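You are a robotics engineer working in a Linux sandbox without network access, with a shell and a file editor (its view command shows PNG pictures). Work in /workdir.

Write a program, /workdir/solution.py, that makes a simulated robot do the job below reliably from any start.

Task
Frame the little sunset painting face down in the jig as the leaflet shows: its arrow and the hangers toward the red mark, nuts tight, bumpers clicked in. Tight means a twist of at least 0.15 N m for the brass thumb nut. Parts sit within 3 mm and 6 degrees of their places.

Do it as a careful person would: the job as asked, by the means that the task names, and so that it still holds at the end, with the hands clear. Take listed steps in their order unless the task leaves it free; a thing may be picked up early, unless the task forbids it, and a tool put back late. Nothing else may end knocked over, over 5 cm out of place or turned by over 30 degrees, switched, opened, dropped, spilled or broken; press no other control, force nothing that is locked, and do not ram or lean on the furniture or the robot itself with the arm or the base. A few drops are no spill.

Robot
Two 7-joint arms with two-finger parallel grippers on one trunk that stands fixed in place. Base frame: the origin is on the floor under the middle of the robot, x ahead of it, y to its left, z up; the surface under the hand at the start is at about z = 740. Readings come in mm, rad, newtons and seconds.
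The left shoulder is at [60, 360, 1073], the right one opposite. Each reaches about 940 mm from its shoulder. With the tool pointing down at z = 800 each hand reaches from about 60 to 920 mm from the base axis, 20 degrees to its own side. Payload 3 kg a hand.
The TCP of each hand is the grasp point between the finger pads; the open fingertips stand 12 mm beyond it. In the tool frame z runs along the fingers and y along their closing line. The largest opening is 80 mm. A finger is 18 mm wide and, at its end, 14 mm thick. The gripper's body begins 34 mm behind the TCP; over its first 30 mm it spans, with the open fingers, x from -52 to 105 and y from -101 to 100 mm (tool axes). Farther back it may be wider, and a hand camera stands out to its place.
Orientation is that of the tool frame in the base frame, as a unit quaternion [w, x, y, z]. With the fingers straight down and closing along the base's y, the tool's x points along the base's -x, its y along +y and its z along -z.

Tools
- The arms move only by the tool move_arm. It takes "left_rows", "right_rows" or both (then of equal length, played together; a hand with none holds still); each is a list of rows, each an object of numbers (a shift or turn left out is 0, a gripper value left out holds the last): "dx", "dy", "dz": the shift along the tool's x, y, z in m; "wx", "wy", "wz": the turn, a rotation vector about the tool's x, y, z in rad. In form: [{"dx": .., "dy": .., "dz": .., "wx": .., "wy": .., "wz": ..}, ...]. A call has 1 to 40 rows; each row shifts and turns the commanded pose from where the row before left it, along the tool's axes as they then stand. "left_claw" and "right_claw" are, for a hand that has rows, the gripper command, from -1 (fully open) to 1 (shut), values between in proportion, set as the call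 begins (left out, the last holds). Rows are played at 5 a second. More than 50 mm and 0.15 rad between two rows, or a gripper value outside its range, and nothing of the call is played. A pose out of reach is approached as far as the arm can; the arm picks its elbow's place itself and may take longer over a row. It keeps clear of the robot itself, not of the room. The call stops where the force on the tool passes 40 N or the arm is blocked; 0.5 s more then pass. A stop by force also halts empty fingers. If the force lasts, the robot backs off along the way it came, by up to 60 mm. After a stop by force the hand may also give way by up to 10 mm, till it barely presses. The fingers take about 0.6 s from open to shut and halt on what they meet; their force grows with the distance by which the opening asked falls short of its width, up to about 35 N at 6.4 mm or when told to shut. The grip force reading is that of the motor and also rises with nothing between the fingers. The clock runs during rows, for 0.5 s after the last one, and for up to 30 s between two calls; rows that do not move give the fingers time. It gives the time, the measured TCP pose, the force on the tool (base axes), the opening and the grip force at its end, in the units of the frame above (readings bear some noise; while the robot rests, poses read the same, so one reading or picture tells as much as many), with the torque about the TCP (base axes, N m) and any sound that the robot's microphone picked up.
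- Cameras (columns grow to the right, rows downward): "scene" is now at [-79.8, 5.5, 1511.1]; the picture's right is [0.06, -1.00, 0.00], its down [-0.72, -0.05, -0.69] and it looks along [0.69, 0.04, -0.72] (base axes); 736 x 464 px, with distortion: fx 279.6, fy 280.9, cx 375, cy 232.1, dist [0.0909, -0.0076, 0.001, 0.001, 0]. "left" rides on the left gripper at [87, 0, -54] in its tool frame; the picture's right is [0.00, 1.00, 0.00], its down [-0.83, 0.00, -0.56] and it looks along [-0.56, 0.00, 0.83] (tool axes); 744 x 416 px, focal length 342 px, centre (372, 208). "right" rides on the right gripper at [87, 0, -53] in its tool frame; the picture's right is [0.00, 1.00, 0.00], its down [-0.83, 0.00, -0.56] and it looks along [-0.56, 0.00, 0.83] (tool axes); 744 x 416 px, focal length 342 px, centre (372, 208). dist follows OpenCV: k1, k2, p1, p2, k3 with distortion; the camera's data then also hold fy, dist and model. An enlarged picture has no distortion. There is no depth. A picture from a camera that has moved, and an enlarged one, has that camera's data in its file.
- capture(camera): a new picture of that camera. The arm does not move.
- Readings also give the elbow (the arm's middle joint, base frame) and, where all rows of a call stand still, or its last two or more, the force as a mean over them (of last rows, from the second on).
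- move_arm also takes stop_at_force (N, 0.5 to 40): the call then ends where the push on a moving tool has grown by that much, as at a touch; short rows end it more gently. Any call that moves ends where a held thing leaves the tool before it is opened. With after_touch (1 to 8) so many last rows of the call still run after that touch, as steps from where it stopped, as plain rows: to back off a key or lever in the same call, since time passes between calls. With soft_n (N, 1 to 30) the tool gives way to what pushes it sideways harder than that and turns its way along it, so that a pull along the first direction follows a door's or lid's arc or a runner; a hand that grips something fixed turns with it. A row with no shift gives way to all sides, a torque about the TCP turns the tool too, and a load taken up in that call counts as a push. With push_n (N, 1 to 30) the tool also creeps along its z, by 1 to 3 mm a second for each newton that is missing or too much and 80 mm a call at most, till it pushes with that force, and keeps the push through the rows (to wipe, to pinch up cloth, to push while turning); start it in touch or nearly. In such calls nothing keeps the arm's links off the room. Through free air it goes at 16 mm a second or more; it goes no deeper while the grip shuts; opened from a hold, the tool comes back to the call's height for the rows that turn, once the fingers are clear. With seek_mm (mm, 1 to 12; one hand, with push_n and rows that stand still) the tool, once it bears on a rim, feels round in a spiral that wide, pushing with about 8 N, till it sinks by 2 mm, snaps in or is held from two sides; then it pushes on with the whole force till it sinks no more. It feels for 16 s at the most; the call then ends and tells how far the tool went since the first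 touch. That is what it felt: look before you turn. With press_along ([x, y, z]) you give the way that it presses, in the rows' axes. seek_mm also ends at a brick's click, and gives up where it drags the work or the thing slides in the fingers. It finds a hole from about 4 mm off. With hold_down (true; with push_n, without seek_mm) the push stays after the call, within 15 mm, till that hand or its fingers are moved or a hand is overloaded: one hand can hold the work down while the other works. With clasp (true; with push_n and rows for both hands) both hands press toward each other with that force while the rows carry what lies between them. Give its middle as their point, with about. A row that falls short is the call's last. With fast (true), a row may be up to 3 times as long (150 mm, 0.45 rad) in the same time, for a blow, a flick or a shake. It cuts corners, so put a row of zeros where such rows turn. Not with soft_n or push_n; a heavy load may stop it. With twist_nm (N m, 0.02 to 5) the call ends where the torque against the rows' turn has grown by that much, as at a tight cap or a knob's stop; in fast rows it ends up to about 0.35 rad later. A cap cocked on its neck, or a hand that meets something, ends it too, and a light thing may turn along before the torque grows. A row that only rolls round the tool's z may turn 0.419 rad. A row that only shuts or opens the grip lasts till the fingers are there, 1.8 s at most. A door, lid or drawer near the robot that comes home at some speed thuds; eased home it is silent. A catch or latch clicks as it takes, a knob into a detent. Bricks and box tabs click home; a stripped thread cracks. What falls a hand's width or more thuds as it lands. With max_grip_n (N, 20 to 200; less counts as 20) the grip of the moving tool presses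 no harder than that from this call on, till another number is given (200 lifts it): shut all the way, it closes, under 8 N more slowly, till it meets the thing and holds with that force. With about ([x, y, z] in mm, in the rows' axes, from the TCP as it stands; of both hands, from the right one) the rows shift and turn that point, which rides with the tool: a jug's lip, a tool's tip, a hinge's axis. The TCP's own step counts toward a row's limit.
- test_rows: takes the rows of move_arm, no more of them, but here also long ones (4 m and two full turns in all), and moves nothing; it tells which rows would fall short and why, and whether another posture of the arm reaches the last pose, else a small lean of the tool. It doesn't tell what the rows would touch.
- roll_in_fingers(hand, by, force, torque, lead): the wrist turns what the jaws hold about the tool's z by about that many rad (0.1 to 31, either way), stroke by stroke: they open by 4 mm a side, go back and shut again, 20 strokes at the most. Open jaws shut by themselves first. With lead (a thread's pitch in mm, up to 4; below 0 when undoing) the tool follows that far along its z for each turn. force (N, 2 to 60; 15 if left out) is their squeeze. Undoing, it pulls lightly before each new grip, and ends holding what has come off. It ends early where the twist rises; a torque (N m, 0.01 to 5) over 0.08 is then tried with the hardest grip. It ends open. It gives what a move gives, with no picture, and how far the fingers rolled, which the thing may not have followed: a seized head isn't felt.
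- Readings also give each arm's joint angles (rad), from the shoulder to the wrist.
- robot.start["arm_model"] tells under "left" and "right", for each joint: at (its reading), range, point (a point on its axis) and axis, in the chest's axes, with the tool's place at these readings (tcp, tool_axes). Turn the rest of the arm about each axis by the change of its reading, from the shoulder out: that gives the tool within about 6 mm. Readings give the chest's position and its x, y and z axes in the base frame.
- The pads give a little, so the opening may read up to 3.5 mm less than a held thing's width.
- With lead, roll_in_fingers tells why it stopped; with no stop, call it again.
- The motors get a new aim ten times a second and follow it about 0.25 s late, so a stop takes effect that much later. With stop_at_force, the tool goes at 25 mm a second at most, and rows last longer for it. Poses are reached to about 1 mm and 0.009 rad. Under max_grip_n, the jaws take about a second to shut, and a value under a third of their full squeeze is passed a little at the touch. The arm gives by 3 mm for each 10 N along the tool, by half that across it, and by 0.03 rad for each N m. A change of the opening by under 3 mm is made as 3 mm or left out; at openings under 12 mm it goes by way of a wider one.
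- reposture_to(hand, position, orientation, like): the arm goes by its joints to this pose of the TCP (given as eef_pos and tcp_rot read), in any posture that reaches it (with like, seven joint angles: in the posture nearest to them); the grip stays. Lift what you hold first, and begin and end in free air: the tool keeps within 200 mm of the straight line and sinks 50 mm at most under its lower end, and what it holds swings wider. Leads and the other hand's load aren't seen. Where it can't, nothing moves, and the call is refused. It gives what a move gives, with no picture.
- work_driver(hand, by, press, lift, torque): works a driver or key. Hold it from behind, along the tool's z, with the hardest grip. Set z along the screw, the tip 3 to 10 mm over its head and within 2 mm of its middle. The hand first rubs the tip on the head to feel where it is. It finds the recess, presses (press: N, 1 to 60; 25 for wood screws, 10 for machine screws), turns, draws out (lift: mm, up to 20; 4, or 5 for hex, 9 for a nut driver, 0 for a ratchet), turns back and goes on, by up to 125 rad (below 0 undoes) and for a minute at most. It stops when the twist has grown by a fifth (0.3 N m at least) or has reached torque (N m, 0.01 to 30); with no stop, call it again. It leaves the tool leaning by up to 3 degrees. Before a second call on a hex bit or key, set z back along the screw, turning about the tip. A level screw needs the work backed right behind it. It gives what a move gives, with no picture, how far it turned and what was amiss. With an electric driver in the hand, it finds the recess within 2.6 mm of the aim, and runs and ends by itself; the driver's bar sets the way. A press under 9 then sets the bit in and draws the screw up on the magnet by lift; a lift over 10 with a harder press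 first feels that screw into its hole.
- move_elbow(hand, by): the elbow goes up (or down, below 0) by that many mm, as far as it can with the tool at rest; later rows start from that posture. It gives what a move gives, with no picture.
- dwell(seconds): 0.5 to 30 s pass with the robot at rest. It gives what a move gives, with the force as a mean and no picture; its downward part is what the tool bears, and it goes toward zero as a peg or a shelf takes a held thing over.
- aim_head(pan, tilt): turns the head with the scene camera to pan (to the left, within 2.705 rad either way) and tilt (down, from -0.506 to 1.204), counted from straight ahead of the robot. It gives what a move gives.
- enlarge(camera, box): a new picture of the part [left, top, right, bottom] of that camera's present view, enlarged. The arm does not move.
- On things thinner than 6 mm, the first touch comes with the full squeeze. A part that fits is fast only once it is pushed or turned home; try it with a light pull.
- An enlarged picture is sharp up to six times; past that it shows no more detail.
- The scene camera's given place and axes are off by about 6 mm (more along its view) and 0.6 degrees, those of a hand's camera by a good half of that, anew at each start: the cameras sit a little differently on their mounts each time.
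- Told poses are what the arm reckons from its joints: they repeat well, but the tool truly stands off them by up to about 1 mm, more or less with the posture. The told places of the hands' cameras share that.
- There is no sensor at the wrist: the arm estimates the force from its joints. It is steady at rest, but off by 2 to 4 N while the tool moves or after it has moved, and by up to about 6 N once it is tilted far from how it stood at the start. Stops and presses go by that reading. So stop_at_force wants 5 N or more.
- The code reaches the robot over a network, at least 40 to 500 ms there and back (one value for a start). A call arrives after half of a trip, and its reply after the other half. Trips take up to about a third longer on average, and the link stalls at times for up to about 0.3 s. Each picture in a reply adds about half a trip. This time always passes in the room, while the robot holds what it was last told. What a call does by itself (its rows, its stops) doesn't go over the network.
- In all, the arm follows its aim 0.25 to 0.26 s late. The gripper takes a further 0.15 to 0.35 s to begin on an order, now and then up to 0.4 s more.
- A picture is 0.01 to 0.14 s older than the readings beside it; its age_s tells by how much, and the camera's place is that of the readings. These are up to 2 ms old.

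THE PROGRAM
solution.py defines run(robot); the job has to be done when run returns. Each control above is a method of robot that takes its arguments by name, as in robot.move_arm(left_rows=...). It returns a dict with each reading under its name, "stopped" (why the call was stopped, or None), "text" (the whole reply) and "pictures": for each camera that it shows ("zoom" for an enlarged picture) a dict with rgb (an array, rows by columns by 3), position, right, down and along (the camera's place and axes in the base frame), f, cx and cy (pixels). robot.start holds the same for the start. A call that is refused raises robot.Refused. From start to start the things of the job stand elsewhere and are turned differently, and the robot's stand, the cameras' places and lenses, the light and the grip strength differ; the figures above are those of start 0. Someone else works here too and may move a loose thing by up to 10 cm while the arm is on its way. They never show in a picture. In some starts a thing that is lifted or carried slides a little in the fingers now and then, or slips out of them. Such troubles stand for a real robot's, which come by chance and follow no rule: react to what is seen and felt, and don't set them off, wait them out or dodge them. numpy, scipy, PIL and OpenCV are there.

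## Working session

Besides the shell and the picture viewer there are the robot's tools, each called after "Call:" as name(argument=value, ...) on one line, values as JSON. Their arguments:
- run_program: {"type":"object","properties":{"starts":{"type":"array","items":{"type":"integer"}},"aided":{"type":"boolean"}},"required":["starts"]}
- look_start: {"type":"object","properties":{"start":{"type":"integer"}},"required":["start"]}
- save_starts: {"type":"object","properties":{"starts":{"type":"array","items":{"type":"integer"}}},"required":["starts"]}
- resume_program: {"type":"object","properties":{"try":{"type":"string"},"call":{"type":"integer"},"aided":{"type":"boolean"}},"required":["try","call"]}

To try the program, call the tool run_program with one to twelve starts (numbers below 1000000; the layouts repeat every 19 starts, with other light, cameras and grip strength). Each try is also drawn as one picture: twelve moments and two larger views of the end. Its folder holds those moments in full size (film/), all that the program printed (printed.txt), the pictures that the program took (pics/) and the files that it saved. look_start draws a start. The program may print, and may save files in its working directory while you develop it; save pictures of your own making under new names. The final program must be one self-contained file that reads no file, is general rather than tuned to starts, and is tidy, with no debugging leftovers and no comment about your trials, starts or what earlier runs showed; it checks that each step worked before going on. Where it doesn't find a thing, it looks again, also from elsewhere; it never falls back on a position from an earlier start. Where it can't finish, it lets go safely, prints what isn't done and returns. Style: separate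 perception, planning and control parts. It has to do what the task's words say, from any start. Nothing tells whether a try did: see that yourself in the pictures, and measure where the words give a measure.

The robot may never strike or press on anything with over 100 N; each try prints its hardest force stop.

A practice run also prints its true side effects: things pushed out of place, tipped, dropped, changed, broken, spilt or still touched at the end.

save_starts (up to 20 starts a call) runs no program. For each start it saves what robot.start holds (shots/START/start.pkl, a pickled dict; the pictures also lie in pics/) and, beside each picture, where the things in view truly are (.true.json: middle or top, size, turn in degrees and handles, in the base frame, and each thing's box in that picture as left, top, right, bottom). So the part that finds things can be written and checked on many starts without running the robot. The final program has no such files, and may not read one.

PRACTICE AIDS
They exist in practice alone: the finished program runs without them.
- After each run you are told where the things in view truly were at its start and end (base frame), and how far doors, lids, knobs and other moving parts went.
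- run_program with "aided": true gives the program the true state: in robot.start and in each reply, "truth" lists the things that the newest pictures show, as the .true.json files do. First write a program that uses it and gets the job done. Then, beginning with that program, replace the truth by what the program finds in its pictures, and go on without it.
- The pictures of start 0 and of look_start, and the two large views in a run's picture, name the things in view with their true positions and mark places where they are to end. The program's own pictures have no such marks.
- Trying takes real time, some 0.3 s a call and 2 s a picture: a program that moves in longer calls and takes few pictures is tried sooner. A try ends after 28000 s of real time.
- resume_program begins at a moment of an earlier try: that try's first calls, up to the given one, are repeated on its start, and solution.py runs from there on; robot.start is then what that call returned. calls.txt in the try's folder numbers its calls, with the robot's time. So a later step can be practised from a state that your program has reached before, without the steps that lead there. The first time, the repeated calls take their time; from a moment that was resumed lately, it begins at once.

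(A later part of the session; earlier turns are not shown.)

Call:
run_program(starts=[132,133,134,135,136,137,138,139,140,141,142,143])

```text
start 132: the program ran to its end; ended at 1974 s after 1131 calls; force stops 2, the hardest at 61 N; side effects: none; picture: runs/045_start132/film.png
truly, at the start (base frame, mm): hanger frame bar middle [617.0, 443.0, 760.0], turned 3.0 degrees; drilled frame bar middle [670.0, 297.0, 760.0], turned 0.0 degrees; short frame bar middle [652.0, 367.0, 760.0], turned -166.0 degrees; short frame bar middle [627.0, 555.0, 760.0], turned -20.0 degrees; yellow bow-tie peg middle [483.0, -175.0, 754.0], turned -175.0 degrees; white canvas clip middle [442.0, -72.0, 743.0], turned 162.0 degrees; yellow bow-tie peg middle [780.0, -330.0, 746.0], turned -49.0 degrees; white canvas clip middle [592.0, -298.0, 751.0], turned -47.0 degrees; yellow bow-tie peg middle [520.0, -369.0, 746.0], turned -16.0 degrees; white canvas clip middle [690.0, -167.0, 743.0], turned 16.0 degrees; yellow bow-tie peg middle [573.0, -364.0, 746.0], turned -14.0 degrees; white canvas clip middle [446.0, -244.0, 743.0], turned -166.0 degrees; little sunset painting middle [824.0, -158.0, 780.0], turned -124.0 degrees; brass thumb nut middle [488.0, -1.0, 745.0], turned 129.0 degrees; brass thumb nut middle [678.0, -48.0, 749.0], turned -33.0 degrees; brass thumb nut middle [574.0, -168.0, 753.0], turned -137.0 degrees
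truly, at the end (base frame, mm): hanger frame bar middle [700.0, 104.0, 772.0], turned 90.0 degrees; drilled frame bar middle [551.0, 106.0, 772.0], turned -90.0 degrees; short frame bar middle [625.0, 205.0, 772.0], turned 180.0 degrees; short frame bar middle [625.0, 5.0, 772.0], turned 0.0 degrees; white canvas clip middle [626.0, 204.0, 773.0], turned -179.0 degrees; yellow bow-tie peg middle [550.0, 206.0, 766.0], turned -136.0 degrees; white canvas clip middle [624.0, 6.0, 773.0], turned 2.0 degrees; yellow bow-tie peg middle [550.0, 5.0, 766.0], turned 135.0 degrees; white canvas clip middle [698.0, 105.0, 773.0], turned 91.0 degrees; yellow bow-tie peg middle [700.0, 4.0, 766.0], turned 43.0 degrees; white canvas clip middle [552.0, 106.0, 773.0], turned -89.0 degrees; little sunset painting middle [624.0, 105.0, 765.0], turned 90.0 degrees; brass thumb nut middle [625.0, 208.0, 784.0], turned 43.0 degrees; brass thumb nut middle [548.0, 106.0, 784.0], turned 123.0 degrees; brass thumb nut middle [703.0, 104.0, 784.0], turned 70.0 degrees; brass thumb nut middle [625.0, 2.0, 784.0], turned 113.0 degrees
Setback: the hanger bar is not where it was.
Setback: the hanger bar slipped out of the fingers.
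Setback: the clip does not go into its place.
Setback: the nut slipped out of the fingers.
The painting is framed.
END calls=1130 t=1973.6 real=3335 setbacks=4

start 133: the program ran to its end; ended at 1525 s after 913 calls; force stops 0; side effects: none; picture: runs/045_start133/film.png
truly, at the start (base frame, mm): hanger frame bar middle [761.0, 553.0, 760.0], turned -4.0 degrees; drilled frame bar middle [746.0, 415.0, 760.0], turned 2.0 degrees; short frame bar middle [646.0, 483.0, 760.0], turned 1.0 degrees; short frame bar middle [657.0, 680.0, 760.0], turned -160.0 degrees; yellow bow-tie peg middle [730.0, 28.0, 746.0], turned -102.0 degrees; white canvas clip middle [843.0, 225.0, 743.0], turned 60.0 degrees; yellow bow-tie peg middle [508.0, -43.0, 746.0], turned -2.0 degrees; white canvas clip middle [661.0, -86.0, 756.0], turned 61.0 degrees; yellow bow-tie peg middle [504.0, 87.0, 746.0], turned -48.0 degrees; white canvas clip middle [806.0, -2.0, 743.0], turned -48.0 degrees; yellow bow-tie peg middle [502.0, -201.0, 746.0], turned 83.0 degrees; white canvas clip middle [860.0, 91.0, 743.0], turned 56.0 degrees; little sunset painting middle [798.0, -96.0, 780.0], turned -86.0 degrees; brass thumb nut middle [542.0, 37.0, 745.0], turned -169.0 degrees; brass thumb nut middle [530.0, -124.0, 753.0], turned -139.0 degrees; brass thumb nut middle [858.0, -230.0, 745.0], turned 33.0 degrees
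truly, at the end (base frame, mm): hanger frame bar middle [750.0, 205.0, 772.0], turned 90.0 degrees; drilled frame bar middle [601.0, 205.0, 772.0], turned -90.0 degrees; short frame bar middle [675.0, 305.0, 772.0], turned -180.0 degrees; short frame bar middle [675.0, 105.0, 772.0], turned 0.0 degrees; yellow bow-tie peg middle [600.0, 104.0, 766.0], turned -44.0 degrees; white canvas clip middle [749.0, 205.0, 773.0], turned 90.0 degrees; white canvas clip middle [674.0, 304.0, 773.0], turned 178.0 degrees; white canvas clip middle [676.0, 106.0, 773.0], turned 0.0 degrees; yellow bow-tie peg middle [600.0, 305.0, 766.0], turned 45.0 degrees; white canvas clip middle [603.0, 205.0, 773.0], turned -90.0 degrees; little sunset painting middle [675.0, 205.0, 765.0], turned 90.0 degrees; brass thumb nut middle [598.0, 205.0, 784.0], turned -154.0 degrees; brass thumb nut middle [675.0, 308.0, 784.0], turned 142.0 degrees; brass thumb nut middle [675.0, 102.0, 784.0], turned 57.0 degrees; brass thumb nut middle [753.0, 205.0, 784.0], turned -53.0 degrees; cork bumper middle [598.0, 143.0, 775.0], turned -89.0 degrees
Setback: the drilled bar is not where it was.
The painting is framed.
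END calls=913 t=1525.1 real=2794 setbacks=1

start 134: the program ran to its end; ended at 2008 s after 1012 calls; force stops 0; side effects: none; picture: runs/045_start134/film.png
truly, at the start (base frame, mm): hanger frame bar middle [621.0, 428.0, 760.0], turned 1.0 degrees; drilled frame bar middle [580.0, 306.0, 760.0], turned 175.0 degrees; short frame bar middle [562.0, 366.0, 760.0], turned 2.0 degrees; short frame bar middle [612.0, 567.0, 760.0], turned 145.0 degrees; yellow bow-tie peg middle [588.0, -319.0, 746.0], turned 92.0 degrees; white canvas clip middle [603.0, 33.0, 755.0], turned 49.0 degrees; yellow bow-tie peg middle [424.0, -105.0, 754.0], turned 104.0 degrees; white canvas clip middle [495.0, -51.0, 745.0], turned 97.0 degrees; yellow bow-tie peg middle [670.0, -89.0, 746.0], turned -171.0 degrees; white canvas clip middle [431.0, -49.0, 743.0], turned 109.0 degrees; yellow bow-tie peg middle [594.0, -59.0, 746.0], turned -167.0 degrees; white canvas clip middle [587.0, 131.0, 755.0], turned 29.0 degrees; little sunset painting middle [700.0, -192.0, 780.0], turned -77.0 degrees; brass thumb nut middle [616.0, -95.0, 745.0], turned -180.0 degrees; brass thumb nut middle [436.0, 36.0, 745.0], turned 126.0 degrees; brass thumb nut middle [638.0, -329.0, 745.0], turned 45.0 degrees
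truly, at the end (base frame, mm): hanger frame bar middle [650.0, 105.0, 772.0], turned 90.0 degrees; drilled frame bar middle [501.0, 106.0, 772.0], turned -90.0 degrees; short frame bar middle [576.0, 205.0, 772.0], turned 180.0 degrees; short frame bar middle [575.0, 5.0, 772.0], turned 0.0 degrees; yellow bow-tie peg middle [500.0, 5.0, 766.0], turned 135.0 degrees; white canvas clip middle [648.0, 105.0, 773.0], turned 89.0 degrees; yellow bow-tie peg middle [650.0, 4.0, 766.0], turned 45.0 degrees; white canvas clip middle [503.0, 106.0, 773.0], turned -89.0 degrees; white canvas clip middle [576.0, 204.0, 773.0], turned 179.0 degrees; yellow bow-tie peg middle [501.0, 205.0, 766.0], turned -135.0 degrees; white canvas clip middle [575.0, 6.0, 773.0], turned 0.0 degrees; little sunset painting middle [575.0, 105.0, 765.0], turned 90.0 degrees; brass thumb nut middle [576.0, 208.0, 784.0], turned 102.0 degrees; brass thumb nut middle [653.0, 104.0, 784.0], turned 49.0 degrees; brass thumb nut middle [575.0, 2.0, 784.0], turned 108.0 degrees; brass thumb nut middle [498.0, 106.0, 784.0], turned 28.0 degrees
Setback: something is in the way of the bumper.
Setback: the bumper is not where it was.
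The painting is framed.
END calls=1012 t=2008.0 real=3106 setbacks=2

start 135: the program ran to its end; ended at 603 s after 330 calls; force stops 0; side effects: none; picture: runs/045_start135/film.png
truly, at the start (base frame, mm): hanger frame bar middle [630.0, 457.0, 760.0], turned 2.0 degrees; drilled frame bar middle [703.0, 296.0, 760.0], turned -8.0 degrees; short frame bar middle [732.0, 371.0, 760.0], turned -1.0 degrees; short frame bar middle [732.0, 552.0, 760.0], turned -23.0 degrees; yellow bow-tie peg middle [836.0, 27.0, 746.0], turned 113.0 degrees; white canvas clip middle [830.0, -59.0, 743.0], turned -72.0 degrees; yellow bow-tie peg middle [535.0, -190.0, 754.0], turned 39.0 degrees; white canvas clip middle [499.0, 80.0, 743.0], turned -108.0 degrees; yellow bow-tie peg middle [673.0, -387.0, 746.0], turned 33.0 degrees; white canvas clip middle [512.0, 19.0, 743.0], turned 159.0 degrees; yellow bow-tie peg middle [615.0, -109.0, 754.0], turned 93.0 degrees; white canvas clip middle [571.0, -183.0, 751.0], turned 171.0 degrees; little sunset painting middle [791.0, -208.0, 780.0], turned -91.0 degrees; brass thumb nut middle [509.0, 158.0, 745.0], turned -74.0 degrees; brass thumb nut middle [833.0, 72.0, 745.0], turned 10.0 degrees; brass thumb nut middle [663.0, -308.0, 753.0], turned -166.0 degrees
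truly, at the end (base frame, mm): hanger frame bar middle [750.0, 105.0, 772.0], turned 90.0 degrees; drilled frame bar middle [600.0, 104.0, 772.0], turned -90.0 degrees; short frame bar middle [733.0, 313.0, 750.0], turned 29.0 degrees; short frame bar middle [675.0, 205.0, 772.0], turned 180.0 degrees; yellow bow-tie peg middle [836.0, 27.0, 746.0], turned 113.0 degrees; white canvas clip middle [830.0, -59.0, 743.0], turned -72.0 degrees; yellow bow-tie peg middle [535.0, -190.0, 754.0], turned 39.0 degrees; white canvas clip middle [499.0, 80.0, 743.0], turned -108.0 degrees; yellow bow-tie peg middle [673.0, -387.0, 746.0], turned 33.0 degrees; white canvas clip middle [512.0, 19.0, 743.0], turned 159.0 degrees; yellow bow-tie peg middle [615.0, -109.0, 754.0], turned 93.0 degrees; white canvas clip middle [571.0, -183.0, 751.0], turned 171.0 degrees; little sunset painting middle [791.0, -208.0, 780.0], turned -91.0 degrees; brass thumb nut middle [509.0, 158.0, 745.0], turned -74.0 degrees; brass thumb nut middle [833.0, 72.0, 745.0], turned 10.0 degrees; brass thumb nut middle [663.0, -308.0, 753.0], turned -166.0 degrees
Setback: the short bar slipped out of the fingers.
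Setback: the short bar slipped out of the fingers.
Stopped: no short bar is to be found.
Not done: short bar not in place, peg not in place, peg not in place, peg not in place, peg not in place, painting not in place, clip not in place, clip not in place, clip not in place, clip not in place, nut not in place, nut not in place, nut not in place, nut not in place, bumper not in place, bumper not in place.
END calls=330 t=602.8 real=1314 setbacks=2

start 136: the program ran to its end; ended at 1613 s after 933 calls; force stops 0; side effects: none; picture: runs/045_start136/film.png
truly, at the start (base frame, mm): hanger frame bar middle [526.0, 439.0, 760.0], turned -35.0 degrees; drilled frame bar middle [513.0, 314.0, 760.0], turned -2.0 degrees; short frame bar middle [692.0, 202.0, 760.0], turned 85.0 degrees; short frame bar middle [636.0, 575.0, 760.0], turned 170.0 degrees; yellow bow-tie peg middle [468.0, -246.0, 754.0], turned 117.0 degrees; white canvas clip middle [502.0, 110.0, 755.0], turned 168.0 degrees; yellow bow-tie peg middle [434.0, -252.0, 754.0], turned 103.0 degrees; white canvas clip middle [586.0, 75.0, 755.0], turned -58.0 degrees; yellow bow-tie peg middle [692.0, -77.0, 746.0], turned -46.0 degrees; white canvas clip middle [540.0, -367.0, 743.0], turned 117.0 degrees; yellow bow-tie peg middle [487.0, -308.0, 754.0], turned -98.0 degrees; white canvas clip middle [347.0, -193.0, 743.0], turned -53.0 degrees; little sunset painting middle [656.0, -223.0, 780.0], turned -83.0 degrees; brass thumb nut middle [467.0, -169.0, 753.0], turned 102.0 degrees; brass thumb nut middle [581.0, -87.0, 745.0], turned -118.0 degrees; brass thumb nut middle [445.0, -65.0, 745.0], turned 171.0 degrees
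truly, at the end (base frame, mm): hanger frame bar middle [600.0, 104.0, 772.0], turned 90.0 degrees; drilled frame bar middle [451.0, 105.0, 772.0], turned -90.0 degrees; short frame bar middle [525.0, 204.0, 772.0], turned 180.0 degrees; short frame bar middle [525.0, 5.0, 772.0], turned 0.0 degrees; yellow bow-tie peg middle [451.0, 205.0, 766.0], turned -136.0 degrees; white canvas clip middle [525.0, 6.0, 773.0], turned -1.0 degrees; white canvas clip middle [525.0, 204.0, 773.0], turned -179.0 degrees; white canvas clip middle [452.0, 104.0, 773.0], turned -90.0 degrees; yellow bow-tie peg middle [600.0, 4.0, 766.0], turned -137.0 degrees; white canvas clip middle [598.0, 104.0, 773.0], turned 90.0 degrees; little sunset painting middle [525.0, 105.0, 765.0], turned 90.0 degrees; brass thumb nut middle [525.0, 207.0, 784.0], turned 28.0 degrees; brass thumb nut middle [603.0, 104.0, 784.0], turned -139.0 degrees; brass thumb nut middle [448.0, 105.0, 784.0], turned 159.0 degrees; brass thumb nut middle [525.0, 2.0, 784.0], turned 49.0 degrees; cork bumper middle [447.0, 43.0, 775.0], turned -85.0 degrees
The painting is framed.
END calls=933 t=1613.1 real=2855 setbacks=0

start 137: the program ran to its end; ended at 1860 s after 1027 calls; force stops 0; side effects: none; picture: runs/045_start137/film.png
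truly, at the start (base frame, mm): hanger frame bar middle [509.0, 302.0, 760.0], turned 6.0 degrees; drilled frame bar middle [556.0, 151.0, 760.0], turned -5.0 degrees; short frame bar middle [535.0, 216.0, 760.0], turned 176.0 degrees; short frame bar middle [397.0, 405.0, 760.0], turned 167.0 degrees; yellow bow-tie peg middle [633.0, -176.0, 746.0], turned -160.0 degrees; white canvas clip middle [612.0, -496.0, 743.0], turned 107.0 degrees; yellow bow-tie peg middle [499.0, -519.0, 746.0], turned -54.0 degrees; white canvas clip middle [427.0, -524.0, 743.0], turned 41.0 degrees; yellow bow-tie peg middle [488.0, -294.0, 746.0], turned 109.0 degrees; white canvas clip middle [342.0, 3.0, 750.0], turned -48.0 degrees; yellow bow-tie peg middle [603.0, -222.0, 746.0], turned -105.0 degrees; white canvas clip middle [409.0, -324.0, 751.0], turned -149.0 degrees; little sunset painting middle [579.0, -342.0, 780.0], turned -89.0 degrees; brass thumb nut middle [337.0, -487.0, 750.0], turned -9.0 degrees; brass thumb nut middle [351.0, -312.0, 753.0], turned 40.0 degrees; brass thumb nut middle [347.0, -176.0, 749.0], turned 56.0 degrees
truly, at the end (base frame, mm): hanger frame bar middle [550.0, -45.0, 772.0], turned 90.0 degrees; drilled frame bar middle [401.0, -46.0, 772.0], turned -90.0 degrees; short frame bar middle [475.0, 54.0, 772.0], turned 180.0 degrees; short frame bar middle [476.0, -145.0, 772.0], turned 0.0 degrees; yellow bow-tie peg middle [400.0, 55.0, 766.0], turned -135.0 degrees; white canvas clip middle [548.0, -46.0, 773.0], turned 90.0 degrees; yellow bow-tie peg middle [551.0, -146.0, 766.0], turned 45.0 degrees; white canvas clip middle [475.0, -144.0, 773.0], turned 0.0 degrees; yellow bow-tie peg middle [401.0, -146.0, 766.0], turned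 135.0 degrees; white canvas clip middle [402.0, -46.0, 773.0], turned -90.0 degrees; yellow bow-tie peg middle [550.0, 55.0, 766.0], turned -44.0 degrees; white canvas clip middle [474.0, 53.0, 773.0], turned -177.0 degrees; little sunset painting middle [475.0, -46.0, 765.0], turned 90.0 degrees; brass thumb nut middle [553.0, -45.0, 784.0], turned 140.0 degrees; brass thumb nut middle [475.0, 57.0, 784.0], turned 108.0 degrees; brass thumb nut middle [398.0, -46.0, 784.0], turned 113.0 degrees
Setback: the short bar is not where it was.
The painting is framed.
END calls=1027 t=1859.7 real=3120 setbacks=1

start 138: the program ran to its end; ended at 1792 s after 985 calls; force stops 0; side effects: none; picture: runs/045_start138/film.png
truly, at the start (base frame, mm): hanger frame bar middle [498.0, 395.0, 760.0], turned -178.0 degrees; drilled frame bar middle [580.0, 257.0, 760.0], turned -3.0 degrees; short frame bar middle [605.0, 320.0, 760.0], turned 7.0 degrees; short frame bar middle [555.0, 472.0, 760.0], turned -178.0 degrees; yellow bow-tie peg middle [408.0, 144.0, 746.0], turned 119.0 degrees; white canvas clip middle [422.0, -7.0, 743.0], turned 118.0 degrees; yellow bow-tie peg middle [499.0, -343.0, 754.0], turned -49.0 degrees; white canvas clip middle [642.0, -45.0, 755.0], turned 67.0 degrees; yellow bow-tie peg middle [439.0, -116.0, 746.0], turned 16.0 degrees; white canvas clip middle [557.0, -334.0, 756.0], turned 13.0 degrees; yellow bow-tie peg middle [608.0, -194.0, 746.0], turned 149.0 degrees; white canvas clip middle [592.0, 101.0, 755.0], turned -11.0 degrees; little sunset painting middle [713.0, -174.0, 780.0], turned -95.0 degrees; brass thumb nut middle [398.0, -68.0, 745.0], turned 119.0 degrees; brass thumb nut middle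 [721.0, 36.0, 745.0], turned 65.0 degrees; brass thumb nut middle [615.0, -407.0, 745.0], turned 114.0 degrees
truly, at the end (base frame, mm): hanger frame bar middle [649.0, 54.0, 772.0], turned 90.0 degrees; drilled frame bar middle [501.0, 55.0, 772.0], turned -90.0 degrees; short frame bar middle [576.0, 155.0, 772.0], turned 180.0 degrees; short frame bar middle [575.0, -45.0, 772.0], turned 0.0 degrees; white canvas clip middle [576.0, 154.0, 773.0], turned 178.0 degrees; yellow bow-tie peg middle [649.0, -46.0, 766.0], turned -135.0 degrees; white canvas clip middle [648.0, 54.0, 773.0], turned 91.0 degrees; yellow bow-tie peg middle [501.0, 156.0, 766.0], turned 45.0 degrees; white canvas clip middle [575.0, -45.0, 773.0], turned 2.0 degrees; yellow bow-tie peg middle [500.0, -45.0, 766.0], turned 134.0 degrees; white canvas clip middle [502.0, 56.0, 773.0], turned -89.0 degrees; little sunset painting middle [575.0, 54.0, 765.0], turned 90.0 degrees; brass thumb nut middle [652.0, 54.0, 784.0], turned 92.0 degrees; brass thumb nut middle [576.0, 158.0, 784.0], turned -13.0 degrees; brass thumb nut middle [575.0, -48.0, 784.0], turned 177.0 degrees; brass thumb nut middle [498.0, 55.0, 784.0], turned 139.0 degrees
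Setback: the clip is not where it was.
Setback: the clip is not where it was.
The painting is framed.
END calls=985 t=1791.9 real=3054 setbacks=2

start 139: the program ran to its end; ended at 3011 s after 1047 calls; force stops 0; side effects: none; picture: runs/045_start139/film.png
truly, at the start (base frame, mm): hanger frame bar middle [657.0, 332.0, 760.0], turned -3.0 degrees; drilled frame bar middle [589.0, 184.0, 760.0], turned -172.0 degrees; short frame bar middle [627.0, 261.0, 760.0], turned 6.0 degrees; short frame bar middle [640.0, 418.0, 760.0], turned 10.0 degrees; yellow bow-tie peg middle [556.0, -210.0, 754.0], turned 27.0 degrees; white canvas clip middle [447.0, -196.0, 743.0], turned 151.0 degrees; yellow bow-tie peg middle [744.0, -171.0, 746.0], turned -145.0 degrees; white canvas clip middle [447.0, -335.0, 743.0], turned 24.0 degrees; yellow bow-tie peg middle [449.0, -262.0, 746.0], turned 94.0 degrees; white canvas clip middle [514.0, -193.0, 748.0], turned 156.0 degrees; yellow bow-tie peg middle [475.0, -91.0, 746.0], turned 45.0 degrees; white canvas clip middle [544.0, -380.0, 751.0], turned -52.0 degrees; little sunset painting middle [743.0, -316.0, 780.0], turned -93.0 degrees; brass thumb nut middle [523.0, -470.0, 745.0], turned 80.0 degrees; brass thumb nut middle [540.0, -429.0, 753.0], turned 45.0 degrees; brass thumb nut middle [464.0, -16.0, 745.0], turned -164.0 degrees
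truly, at the end (base frame, mm): hanger frame bar middle [698.0, 5.0, 772.0], turned 90.0 degrees; drilled frame bar middle [550.0, 5.0, 772.0], turned -90.0 degrees; short frame bar middle [624.0, 105.0, 772.0], turned 180.0 degrees; short frame bar middle [624.0, -95.0, 772.0], turned 0.0 degrees; yellow bow-tie peg middle [699.0, -95.0, 766.0], turned 46.0 degrees; white canvas clip middle [623.0, 105.0, 773.0], turned 171.0 degrees; white canvas clip middle [552.0, 4.0, 773.0], turned -87.0 degrees; yellow bow-tie peg middle [549.0, -95.0, 766.0], turned 135.0 degrees; white canvas clip middle [697.0, 5.0, 773.0], turned 90.0 degrees; yellow bow-tie peg middle [699.0, 106.0, 766.0], turned 135.0 degrees; white canvas clip middle [624.0, -94.0, 773.0], turned 1.0 degrees; little sunset painting middle [624.0, 5.0, 765.0], turned 90.0 degrees; brass thumb nut middle [624.0, -98.0, 784.0], turned 107.0 degrees; brass thumb nut middle [547.0, 5.0, 784.0], turned 55.0 degrees; brass thumb nut middle [624.0, 108.0, 784.0], turned -80.0 degrees; brass thumb nut middle [701.0, 5.0, 784.0], turned 81.0 degrees
Setback: the nut slipped out of the fingers.
Setback: the nut is not in its place.
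Setback: something is in the way of the nut.
Setback: the nut is not in its place.
Setback: the nut is not in its place.
Setback: the nut is not in its place.
Setback: the nut is not where it was.
Setback: the nut is not in its place.
Setback: the nut is not in its place.
Setback: the nut is not in its place.
Setback: the nut is not in its place.
Setback: the nut is not in its place.
Setback: the nut is not in its place.
Stopped: DEV setback cap: the nut is not in its place.
Not done: nut not in place, bumper not in place, bumper not in place.
END calls=1046 t=3011.3 real=4731 setbacks=14

start 140: the program ran to its end; ended at 1697 s after 965 calls; force stops 0; side effects: none; picture: runs/045_start140/film.png
truly, at the start (base frame, mm): hanger frame bar middle [513.0, 469.0, 760.0], turned 157.0 degrees; drilled frame bar middle [535.0, 358.0, 760.0], turned 0.0 degrees; short frame bar middle [695.0, 224.0, 760.0], turned -93.0 degrees; short frame bar middle [616.0, 614.0, 760.0], turned 24.0 degrees; yellow bow-tie peg middle [674.0, -18.0, 746.0], turned 82.0 degrees; white canvas clip middle [665.0, -289.0, 743.0], turned 7.0 degrees; yellow bow-tie peg middle [461.0, -307.0, 746.0], turned -36.0 degrees; white canvas clip middle [407.0, -11.0, 753.0], turned 162.0 degrees; yellow bow-tie peg middle [373.0, 178.0, 746.0], turned 136.0 degrees; white canvas clip middle [573.0, 168.0, 755.0], turned -84.0 degrees; yellow bow-tie peg middle [521.0, -16.0, 746.0], turned -18.0 degrees; white canvas clip middle [571.0, 118.0, 755.0], turned 24.0 degrees; little sunset painting middle [650.0, -172.0, 780.0], turned -95.0 degrees; brass thumb nut middle [466.0, -21.0, 750.0], turned -172.0 degrees; brass thumb nut middle [584.0, -25.0, 745.0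], turned -119.0 degrees; brass thumb nut middle [508.0, -321.0, 745.0], turned -99.0 degrees
truly, at the end (base frame, mm): hanger frame bar middle [600.0, 154.0, 772.0], turned 90.0 degrees; drilled frame bar middle [451.0, 155.0, 772.0], turned -90.0 degrees; short frame bar middle [525.0, 255.0, 772.0], turned 180.0 degrees; short frame bar middle [525.0, 55.0, 772.0], turned 0.0 degrees; white canvas clip middle [525.0, 55.0, 773.0], turned 4.0 degrees; yellow bow-tie peg middle [600.0, 54.0, 766.0], turned -138.0 degrees; white canvas clip middle [524.0, 254.0, 773.0], turned 176.0 degrees; yellow bow-tie peg middle [450.0, 255.0, 766.0], turned -135.0 degrees; white canvas clip middle [452.0, 156.0, 773.0], turned -89.0 degrees; yellow bow-tie peg middle [450.0, 54.0, 766.0], turned -44.0 degrees; white canvas clip middle [599.0, 154.0, 773.0], turned 90.0 degrees; little sunset painting middle [524.0, 155.0, 765.0], turned 90.0 degrees; brass thumb nut middle [603.0, 154.0, 784.0], turned 168.0 degrees; brass thumb nut middle [525.0, 258.0, 784.0], turned 166.0 degrees; brass thumb nut middle [525.0, 52.0, 784.0], turned -29.0 degrees; brass thumb nut middle [448.0, 155.0, 784.0], turned 79.0 degrees
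The painting is framed.
END calls=965 t=1697.0 real=3067 setbacks=0

start 141: the program ran to its end; ended at 1574 s after 924 calls; force stops 0; side effects: none; picture: runs/045_start141/film.png
truly, at the start (base frame, mm): hanger frame bar middle [518.0, 500.0, 760.0], turned -3.0 degrees; drilled frame bar middle [538.0, 346.0, 760.0], turned 6.0 degrees; short frame bar middle [470.0, 420.0, 760.0], turned -179.0 degrees; short frame bar middle [623.0, 608.0, 760.0], turned 0.0 degrees; yellow bow-tie peg middle [685.0, -46.0, 746.0], turned 130.0 degrees; white canvas clip middle [560.0, -315.0, 743.0], turned -15.0 degrees; yellow bow-tie peg middle [371.0, -260.0, 751.0], turned 6.0 degrees; white canvas clip middle [737.0, -59.0, 743.0], turned 68.0 degrees; yellow bow-tie peg middle [615.0, -27.0, 746.0], turned 0.0 degrees; white canvas clip middle [459.0, -52.0, 751.0], turned 67.0 degrees; yellow bow-tie peg middle [372.0, -292.0, 746.0], turned 138.0 degrees; white canvas clip middle [363.0, -83.0, 747.0], turned -70.0 degrees; little sunset painting middle [626.0, -171.0, 780.0], turned -88.0 degrees; brass thumb nut middle [375.0, 9.0, 745.0], turned -161.0 degrees; brass thumb nut middle [610.0, -276.0, 745.0], turned 59.0 degrees; brass thumb nut middle [346.0, -180.0, 745.0], turned -175.0 degrees
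truly, at the end (base frame, mm): hanger frame bar middle [600.0, 154.0, 772.0], turned 90.0 degrees; drilled frame bar middle [451.0, 156.0, 772.0], turned -90.0 degrees; short frame bar middle [526.0, 255.0, 772.0], turned 180.0 degrees; short frame bar middle [525.0, 55.0, 772.0], turned 0.0 degrees; white canvas clip middle [525.0, 57.0, 773.0], turned 0.0 degrees; yellow bow-tie peg middle [450.0, 256.0, 766.0], turned -136.0 degrees; white canvas clip middle [525.0, 254.0, 773.0], turned 176.0 degrees; white canvas clip middle [451.0, 157.0, 773.0], turned -88.0 degrees; white canvas clip middle [599.0, 155.0, 773.0], turned 89.0 degrees; little sunset painting middle [524.0, 155.0, 765.0], turned 90.0 degrees; brass thumb nut middle [603.0, 154.0, 784.0], turned -125.0 degrees; brass thumb nut middle [448.0, 156.0, 784.0], turned 131.0 degrees; brass thumb nut middle [526.0, 258.0, 784.0], turned 101.0 degrees; brass thumb nut middle [525.0, 52.0, 784.0], turned 135.0 degrees; cork bumper middle [448.0, 218.0, 775.0], turned -56.0 degrees; wing nut middle [410.0, 740.0, 757.0], turned -90.0 degrees
The painting is framed.
END calls=924 t=1573.5 real=2812 setbacks=0

start 142: the program ran to its end; ended at 1956 s after 1041 calls; force stops 0; side effects: none; picture: runs/045_start142/film.png
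truly, at the start (base frame, mm): hanger frame bar middle [751.0, 472.0, 760.0], turned 0.0 degrees; drilled frame bar middle [731.0, 349.0, 760.0], turned 5.0 degrees; short frame bar middle [696.0, 415.0, 760.0], turned -4.0 degrees; short frame bar middle [699.0, 631.0, 760.0], turned -16.0 degrees; yellow bow-tie peg middle [622.0, -262.0, 754.0], turned 44.0 degrees; white canvas clip middle [703.0, 249.0, 755.0], turned 122.0 degrees; yellow bow-tie peg middle [583.0, -314.0, 746.0], turned -106.0 degrees; white canvas clip middle [834.0, 219.0, 743.0], turned 13.0 degrees; yellow bow-tie peg middle [498.0, -227.0, 746.0], turned 42.0 degrees; white canvas clip middle [868.0, 146.0, 743.0], turned 175.0 degrees; yellow bow-tie peg middle [545.0, -329.0, 746.0], turned 99.0 degrees; white canvas clip middle [695.0, -20.0, 743.0], turned 9.0 degrees; little sunset painting middle [770.0, -147.0, 780.0], turned -88.0 degrees; brass thumb nut middle [558.0, -75.0, 753.0], turned -63.0 degrees; brass thumb nut middle [516.0, 179.0, 745.0], turned 102.0 degrees; brass thumb nut middle [750.0, -52.0, 745.0], turned 136.0 degrees
truly, at the end (base frame, mm): hanger frame bar middle [750.0, 155.0, 772.0], turned 90.0 degrees; drilled frame bar middle [601.0, 156.0, 772.0], turned -90.0 degrees; short frame bar middle [676.0, 255.0, 772.0], turned 180.0 degrees; short frame bar middle [676.0, 56.0, 772.0], turned 0.0 degrees; white canvas clip middle [676.0, 57.0, 773.0], turned 2.0 degrees; yellow bow-tie peg middle [751.0, 55.0, 766.0], turned -135.0 degrees; white canvas clip middle [603.0, 156.0, 773.0], turned -90.0 degrees; yellow bow-tie peg middle [601.0, 256.0, 766.0], turned 45.0 degrees; white canvas clip middle [676.0, 254.0, 773.0], turned 179.0 degrees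; yellow bow-tie peg middle [601.0, 55.0, 766.0], turned 135.0 degrees; little sunset painting middle [675.0, 156.0, 765.0], turned 90.0 degrees; brass thumb nut middle [598.0, 156.0, 784.0], turned -84.0 degrees; brass thumb nut middle [753.0, 155.0, 784.0], turned 35.0 degrees; brass thumb nut middle [676.0, 53.0, 784.0], turned -161.0 degrees; brass thumb nut middle [676.0, 258.0, 784.0], turned -154.0 degrees; cork bumper middle [598.0, 218.0, 775.0], turned -93.0 degrees
The painting is framed.
END calls=1041 t=1955.9 real=3156 setbacks=0

start 143: the program ran to its end; ended at 1883 s after 883 calls; force stops 0; side effects: none; picture: runs/045_start143/film.png
truly, at the start (base frame, mm): hanger frame bar middle [726.0, 446.0, 760.0], turned 3.0 degrees; drilled frame bar middle [715.0, 300.0, 760.0], turned -8.0 degrees; short frame bar middle [606.0, 366.0, 760.0], turned -1.0 degrees; short frame bar middle [766.0, 568.0, 760.0], turned -15.0 degrees; yellow bow-tie peg middle [522.0, 107.0, 746.0], turned 155.0 degrees; white canvas clip middle [527.0, 267.0, 743.0], turned 132.0 degrees; yellow bow-tie peg middle [586.0, -101.0, 754.0], turned -25.0 degrees; white canvas clip middle [541.0, -212.0, 748.0], turned -103.0 degrees; yellow bow-tie peg middle [550.0, -358.0, 746.0], turned -166.0 degrees; white canvas clip middle [740.0, -79.0, 743.0], turned -154.0 degrees; yellow bow-tie peg middle [813.0, -362.0, 746.0], turned 133.0 degrees; white canvas clip middle [500.0, -88.0, 743.0], turned -84.0 degrees; little sunset painting middle [803.0, -237.0, 780.0], turned -91.0 degrees; brass thumb nut middle [533.0, 56.0, 745.0], turned -105.0 degrees; brass thumb nut middle [635.0, -370.0, 745.0], turned 3.0 degrees; brass thumb nut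 middle [489.0, -242.0, 745.0], turned -59.0 degrees
truly, at the end (base frame, mm): hanger frame bar middle [750.0, 105.0, 772.0], turned 90.0 degrees; drilled frame bar middle [602.0, 105.0, 772.0], turned -90.0 degrees; short frame bar middle [676.0, 205.0, 772.0], turned -180.0 degrees; short frame bar middle [676.0, 5.0, 772.0], turned 0.0 degrees; white canvas clip middle [749.0, 104.0, 773.0], turned 91.0 degrees; yellow bow-tie peg middle [601.0, 206.0, 766.0], turned -135.0 degrees; white canvas clip middle [675.0, 204.0, 773.0], turned 178.0 degrees; yellow bow-tie peg middle [750.0, 4.0, 766.0], turned -133.0 degrees; white canvas clip middle [675.0, 6.0, 773.0], turned 0.0 degrees; yellow bow-tie peg middle [601.0, 5.0, 766.0], turned 134.0 degrees; white canvas clip middle [602.0, 105.0, 773.0], turned -90.0 degrees; little sunset painting middle [675.0, 104.0, 765.0], turned 90.0 degrees; brass thumb nut middle [676.0, 208.0, 784.0], turned 179.0 degrees; brass thumb nut middle [676.0, 2.0, 784.0], turned 71.0 degrees; brass thumb nut middle [753.0, 105.0, 784.0], turned 156.0 degrees; brass thumb nut middle [599.0, 105.0, 784.0], turned -126.0 degrees
The painting is framed.
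END calls=883 t=1883.2 real=2994 setbacks=0
```

```bash
cd /workdir; grep -n "" runs/045_start139/log.txt | sed -n '/nut slipped/,$p' | grep -v "missing\|sighted" | cut -c1-130 | sed -n 1,135p
```

```text
268:Setback: the nut slipped out of the fingers.
270:  d162_seated_nut s=0.37/0.58 [-0.  -0.  -0.9 -0.  -0.   0. ]
271:  d163_seated_nut s=0.46/0.56 [-0.  -0.1 -1.9 -0.   0.  -0. ]
272:  d164_seated_nut s=0.47/0.53 [-0.  -0.1 -4.2  0.   0.  -0. ]
274:[741 d165] ! [626. 110. 786.]
275:Setback: the nut is not in its place.
277:[751 d167] nut [457.  14. 746.] left lean 0 w22 -> ('nut', 1)
278:  d168_examine_nut s=0.70/0.95 [  0.1   0.2  11.   19.5 178.9  -0. ]
279:[755 d168] nut [457.  14. 746.] left lean 46 w22 -> (array([504., 225., 753.]), 12)
280:  d169_examine_nut s=0.81/0.98 [-0.5  0.1 -0.   0.   0.  -0. ]
281:  d170_examine_nut s=0.80/0.99 [-0.2 -0.1 -0.   0.   0.  -0. ]
282:[761 d170] ! [458.  14. 746.]
283:Setback: something is in the way of the nut.
285:[771 d172] nut [456.  14. 746.] left lean 0 w22 -> ('nut', 1)
286:  d173_examine_nut s=0.69/0.84 [-0.4  0.3 -0.  -0.  -0.  -0. ]
287:  d174_examine_nut s=0.77/0.92 [-0.  -0.1 -0.   0.   0.   0. ]
288:  closed take 20.7
289:  d175_load_nut s=0.91/0.92 [ 0.5 -0.7 -1.4  0.2  0.1  0. ]
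290:  d176_load_nut s=0.91/0.93 [ 0.  0. -0.  0.  0. -0.]
292:  feel enter True 0.24 0.9
293:  feel enter True -0.76 1.5
295:  d179_seated_nut s=0.33/0.65 [ 0.1 -0.2 -0.7  0.1 -0.  -0. ]
296:  d180_seated_nut s=0.31/0.65 [-0.4 -0.3  0.2  0.1 -0.1 -0. ]
297:  d181_seated_nut s=0.26/0.52 [-0.3  0.1  0.1 -1.  -0.3  0. ]
298:[799 d181] ! [626. 110. 784.]
299:Setback: the nut is not in its place.
301:  d184_seated_nut s=0.59/0.89 [-0.  -0.1 -0.9  0.  -0.   0. ]
302:  d185_seated_nut s=0.59/0.85 [-0.  -0.1 -1.6  0.  -0.  -0. ]
303:  d186_seated_nut s=0.59/0.86 [-0.2 -0.1 -2.2  0.  -0.   0. ]
305:  d188_seated_nut s=0.80/0.86 [-0.   0.1  0.4  0.1  0.1 -0. ]
306:  d189_seated_nut s=0.82/0.88 [-0.1  0.2 -2.6 -0.   0.1 -0. ]
307:  d190_seated_nut s=0.37/0.88 [ 0.2 -0.2  1.6 -0.3  0.1 -0. ]
308:  height ('nut', 1) -2.56
309:  skew 1 1.41
310:  screw 0.3 False
311:  screw 0.3 False
312:  screw 0.3 False
313:  screw 0.25 False
314:  screw 0.2 False
316:[840 d191] ! [626. 110. 782.]
317:Setback: the nut is not in its place.
319:  d194_seated_nut s=0.53/0.80 [-0.5 -1.  -1.6  0.3 -0.1  0. ]
320:  d195_seated_nut s=0.52/0.80 [-0.5 -1.  -2.2  0.3 -0.1  0. ]
321:  d196_seated_nut s=0.51/0.80 [-0.6 -1.  -2.4  0.3 -0.1  0. ]
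323:[854 d197] ! [624. 110. 783.]
324:Setback: the nut is not in its place.
326:  d200_seated_nut s=0.49/0.81 [-0.2 -1.  -3.1  0.2 -0.1 -0. ]
327:  d201_seated_nut s=0.48/0.80 [-0.3 -1.  -3.5  0.3 -0.1 -0. ]
328:  d202_seated_nut s=0.48/0.79 [-0.3 -1.  -3.7  0.3 -0.1  0. ]
329:[864 d202] nut [700.  74. 785.] right lean 0 w22 -> (array([ 534., -243.,  752.]), 0)
330:  d203_examine_nut s=0.47/0.68 [ -1.7   3.    8.1 -16.1  48.   -0. ]
331:[867 d203] ! [700.  74. 785.]
332:Setback: the nut is not where it was.
334:  d206_seated_nut s=0.54/0.82 [-0.5 -0.8 -1.   0.3 -0.  -0. ]
335:  d207_seated_nut s=0.54/0.82 [-0.4 -0.9 -3.2  0.3 -0.  -0. ]
336:  d208_seated_nut s=0.56/0.79 [-0.4 -1.  -5.   0.3 -0.  -0. ]
338:[881 d209] ! [624. 110. 785.]
339:Setback: the nut is not in its place.
341:  d212_seated_nut s=0.56/0.91 [-0.3 -1.  -1.8  0.3 -0.1  0. ]
342:  d213_seated_nut s=0.55/0.92 [-0.3 -1.  -2.3  0.3 -0.1  0. ]
343:  d214_seated_nut s=0.54/0.91 [-0.4 -1.1 -2.8  0.3 -0.1  0. ]
345:[895 d215] ! [624. 110. 783.]
346:Setback: the nut is not in its place.
348:  d218_seated_nut s=0.48/0.87 [-0.4 -1.  -3.5  0.3 -0.1  0. ]
349:  d219_seated_nut s=0.48/0.86 [-0.5 -1.  -3.9  0.3 -0.1  0. ]
350:  d220_seated_nut s=0.48/0.85 [-0.5 -1.  -4.1  0.3 -0.1  0. ]
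352:[909 d221] ! [624. 110. 786.]
353:Setback: the nut is not in its place.
355:  d224_seated_nut s=0.53/0.88 [-0.4 -0.8 -3.2  0.2 -0.1  0. ]
356:  d225_seated_nut s=0.54/0.85 [-0.4 -0.9 -2.9  0.2 -0.1  0. ]
357:  d226_seated_nut s=0.52/0.78 [-0.4 -1.  -2.6  0.3 -0.1  0. ]
359:  d228_seated_nut s=0.32/0.66 [-0.1  0.3  0.  -0.2  0.1 -0. ]
360:  d229_seated_nut s=0.32/0.95 [ 0.2 -0.3  0.3  0.   0.2 -0. ]
361:  d230_seated_nut s=0.26/0.73 [ 0.3 -0.1  0.4  0.2  0.  -0. ]
362:[923 d230] ! [624. 110. 788.]
363:Setback: the nut is not in its place.
365:  d233_seated_nut s=0.55/0.91 [-0.5 -0.9 -1.4  0.2 -0.1  0. ]
366:  d234_seated_nut s=0.60/0.92 [-0.4 -1.1 -1.2  0.3 -0.1  0. ]
367:  d235_seated_nut s=0.55/0.94 [-0.4 -1.1 -1.8  0.3 -0.1  0. ]
369:  d237_seated_nut s=0.83/0.87 [-0.4 -0.2 -2.5  0.2  0.1 -0. ]
370:  d238_seated_nut s=0.31/0.92 [ 0.3 -0.3  1.7 -0.   0.2 -0. ]
371:  d239_seated_nut s=0.31/0.95 [ 0.3 -0.1 -1.2  0.   0.2 -0. ]
372:  height ('nut', 1) -2.71
373:  skew 1 8.81
375:  d241_seated_nut s=0.62/0.83 [-0.2 -0.9  2.8  2.4  1.2 -0. ]
376:  d242_seated_nut s=0.83/0.89 [-0.4 -0.  -0.9  0.2  0.  -0. ]
377:  d243_seated_nut s=0.71/0.89 [-0.4  0.3 -4.1 -1.3  0.3  0. ]
378:  height ('nut', 1) -2.57
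379:  skew 1 0.02
380:  screw 0.3 False
381:  screw 0.3 False
382:  screw 0.3 False
383:  screw 0.25 False
384:  screw 0.2 False
386:  d245_seated_nut s=0.84/0.90 [-0.6 -0.1 -1.7  0.2  0.2 -0. ]
387:  d246_seated_nut s=0.27/0.44 [-0.1  0.2 -1.1 -0.2  0.1 -0. ]
388:  d247_seated_nut s=0.31/0.86 [ 0.2 -0.3 -0.2  0.  -0.  -0. ]
389:  height ('nut', 1) -2.69
390:  skew 1 8.52
392:  d249_seated_nut s=0.62/0.82 [-0.2 -0.9  2.9  2.3  1.2 -0. ]
393:  d250_seated_nut s=0.83/0.89 [-0.4  0.1 -0.9  0.1  0.1 -0. ]
394:  d251_seated_nut s=0.72/0.94 [-0.4  0.3 -4.  -1.4  0.5 -0. ]
395:  height ('nut', 1) -2.55
396:  skew 1 1.68
397:  screw 0.3 False
398:  screw 0.3 False
399:  screw 0.3 False
400:  screw 0.25 False
401:  screw 0.2 False
403:[1015 d252] ! [625. 110. 782.]
404:Setback: the nut is not in its place.
405:REFUSED reposture_to it found no way there; nothing moved
407:  d255_seated_nut s=0.50/0.98 [-0.2 -1.  -2.5  0.3 -0.  -0. ]
408:  d256_seated_nut s=0.50/0.98 [-0.2 -1.  -2.8  0.3 -0.1  0. ]
409:  d257_seated_nut s=0.49/0.99 [-0.3 -1.1 -2.9  0.3 -0.1  0. ]
411:  d259_seated_nut s=0.31/0.42 [ 0.   0.2 -0.   0.1  0.2 -0. ]
412:  d260_seated_nut s=0.31/0.96 [ 0.4 -0.   0.1  0.   0.1 -0. ]
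413:  d261_seated_nut s=0.27/0.65 [ 0.5 -0.1  0.4  0.2 -0.1  0. ]
414:[1030 d261] ! [624. 110. 788.]
415:Setback: the nut is not in its place.
417:  d264_seated_nut s=0.51/0.88 [-0.  -1.  -2.3  0.2  0.  -0. ]
418:  d265_seated_nut s=0.51/0.81 [-0.  -1.1 -2.4  0.3  0.  -0. ]
419:  d266_seated_nut s=0.51/0.85 [-0.1 -1.2 -2.4  0.3 -0.  -0. ]
421:  d268_seated_nut s=0.32/0.79 [-0.   0.2  0.  -0.7 -0.1  0. ]
422:  d269_seated_nut s=0.31/0.96 [ 0.5 -0.1 -0.1  0.1  0.1 -0. ]
423:  d270_seated_nut s=0.27/0.70 [ 0.5 -0.1  0.3  0.4 -0.1 -0. ]
424:[1044 d270] ! [624. 110. 788.]
425:Stopped: DEV setback cap: the nut is not in its place.
426:Not done: nut not in place, bumper not in place, bumper not in place.
427:END calls=1046 t=3011.3 real=4731 setbacks=14
```

```bash
cd /workdir && grep -n -B12 -A6 "STOP.*\(40\|force\)" runs/045_start132/log.txt | cut -c1-170 | head -70; echo; grep -v "missing" runs/045_start135/log.txt | tail -24 | cut -c1-150
```

```text
177-  d106_load_clip s=0.76/0.76 [-0.  -0.   0.1  0.1  1.3  0.1]
178-  d107_sighted_hanger_bar s=0.81/0.75 [-0.3  0.2 -0.   0.   0.  -0. ]
179-  feel enter False 5.15 7.2
180-STOP[466] move_arm stopped in row 3 (right hand): it sank and bears again, or is held from two sides; the commanded pose is now t
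181-  press enter 6 0.4 797.46 3
182-  d108_load_clip s=0.75/0.68 [ 0.1 -0.  -0.3 -0.1 -1.8 -0.1]
183-  d109_sighted_hanger_bar s=0.67/0.93 [ 0.3  0.2 -0.  -0.   0.  -0.1]
184-  feel enter False 5.06 17.3
185-STOP[478] move_arm stopped in row 3 (right hand): it sank and bears again, or is held from two sides; the commanded pose is now t
186-  press enter 6 -0.4 797.44 3
187-  d110_load_clip s=0.78/0.67 [ 0.1  0.  -0.  -0.1  0.4 -0.1]
188-  d111_sighted_hanger_bar s=0.84/0.87 [-0.2 -0.  -0.   0.  -0.  -0.2]
189:STOP[489] move_arm stopped in row 3 (right hand): the force on the tool passed its limit at 61 N (the readings are from after the
190-  feel enter False 5.47 4.1
191-  press enter 6 6.7 797.0 3
192-  d112_load_clip s=0.77/0.66 [ 0.2 -0.  -0.2  0.1 -0.1  0.1]
193-  d113_sighted_hanger_bar s=0.90/0.70 [ 1.1  0.9  0.   0.  -0.   0.2]
194:STOP[497] move_arm stopped in row 6 (right hand): the force on the tool passed its limit at 40 N (the readings are from after the
195-  feel enter False 5.29 9.5
196-STOP[503] move_arm stopped in row 3 (right hand): it sank and bears again, or is held from two sides; the commanded pose is now t
197-  press enter 6 0.7 797.15 3
198-[504 d113] ! [702. 106. 773.]
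199-  d114_examine_clip s=0.92/0.91 [-1.2  0.6 -0.2 -0.   0.   0.3]
200-Setback: the clip does not go into its place.

  d012_examine_short_bar s=0.80/0.80 [-0.4  0.3 -0.  -0.  -0.   0. ]
  closed take 25.5
STOP[102] move_arm stopped in row 5 (left hand): the held thing left the tool; the commanded pose is now the measured one
[103 d12] ! [732. 371. 831.]
Setback: the short bar slipped out of the fingers.
[112 d14] short bar [737. 378. 761.] left lean 0 w26 -> ('bar', 1)
  d015_examine_short_bar s=0.86/0.89 [-0.1  0.5  0.1 -0.   0.   0. ]
  d016_examine_short_bar s=0.80/0.81 [-0.   0.1 -0.   0.   0.  -0.1]
  closed take 25.5
  d017_load_short_bar s=0.87/0.97 [ 0.1  0.1  0.  -0.   0.2 -0. ]
STOP[122] move_arm stopped in row 2 (left hand): the held thing left the tool; the commanded pose is now the measured one
HEARD[122] thud
[123 d17] ! [737. 379. 878.]
Setback: the short bar slipped out of the fingers.
[131 d19] short bar [732. 551. 759.] left lean 0 w26 -> ('bar', 1)
  d020_examine_short_bar s=0.88/0.89 [-0.  -0.1  1.4 -0.   0.   0. ]
  d021_examine_short_bar s=0.82/0.79 [-0.   0.4  0.  -0.   0.  -0. ]
  closed take 25.5
  d022_load_short_bar s=0.81/0.93 [ 0.1  0.   0.  -0.1  0.   0.2]
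  d023_load_short_bar s=0.79/0.93 [ 0.2  0.1  0.  -0.  -0.4  0. ]
  d024_seated_short_bar s=0.77/0.87 [ 0.  -0.9  0.  -0.  -0.  -0.2]
Stopped: no short bar is to be found.
Not done: short bar not in place, peg not in place, peg not in place, peg not in place, peg not in place, painting not in place, clip not in place, cl
END calls=330 t=602.8 real=1314 setbacks=2
```

```bash
cd /workdir && cat dev/m.py; grep -n "" runs/045_start139/log.txt | sed -n '250,270p' | cut -c1-150; python3 dev/m.py 045_start139 4 480 158 160 161 162 165 176 179 188 191 237 242 245
```

```text
import cv2,glob,numpy as np,sys
def m(fs,out,cols=3,w=620):
    ims=[]
    for f in fs:
        g=sorted(glob.glob('/workdir/runs/'+f+'*.jpg'))[0]; im=cv2.imread(g); im=cv2.resize(im,(w,round(w*im.shape[0]/im.shape[1])),interpolation=cv2.INTER_AREA)
        cv2.putText(im,f.split('start')[1],(4,16),0,0.55,(0,255,255),2); ims.append(im)
    while len(ims)%cols: ims.append(ims[0]*0)
    cv2.imwrite(out,np.vstack([np.hstack(ims[i:i+cols]) for i in range(0,len(ims),cols)]))
if __name__=='__main__': m([sys.argv[1]+'/d%03d'%int(k) for k in sys.argv[4:]],'/tmp/a.png',int(sys.argv[2]),int(sys.argv[3]))
250:  height ('nut', 0) 5.05
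251:  skew 0 1.44
252:STOP[709] roll_in_fingers the twist at the wrist rose to the torque asked for
253:  screw 0.3 True
254:  d153_sighted_hanger_bar s=0.92/0.94 [-0.2  1.2 -0.   0.  -0.  -0.5]
255:  d154_seated_nut s=0.81/0.89 [ 0.3  0.4  1.4 -0.1 -0.1 -0. ]
256:  d155_seated_nut s=0.83/0.93 [ 0.4  0.5 -1.7 -0.2 -0.  -0. ]
257:  d156_seated_nut s=0.83/0.94 [ 0.4  0.5 -4.7 -0.2 -0.1 -0. ]
258:  height ('nut', 0) 0.35
259:  skew 0 0.72
260:[715 d156] nut [464. -15. 746.] left lean 0 w22 -> ('nut', 1)
261:  d157_examine_nut s=0.83/0.92 [ 0.9  0.  -0.  -0.  -0.   0. ]
262:  d158_examine_nut s=0.89/0.90 [-0.2  0.1 -0.  -0.   0.  -0. ]
263:  closed take 20.2
264:  d159_load_nut s=0.94/0.99 [ 1.2  0.1  0.  -0.  -0.1  0. ]
265:STOP[727] move_arm stopped in row 2 (left hand): the held thing left the tool; the commanded pose is now the measured one
266:HEARD[727] thud
267:[728 d159] ! [466. -14. 866.]
268:Setback: the nut slipped out of the fingers.
269:bu87/1.1 bu84/1.1 cl40/1.5 bu50/1.0 bu43/1.2 cl50/1.9 nu75 bu50/1.0 bu50/1.0 bu43/1.9 | missing {} ['ji', 'le', 'ea', 'ra', 'bo']
270:  d162_seated_nut s=0.37/0.58 [-0.  -0.  -0.9 -0.  -0.   0. ]
```

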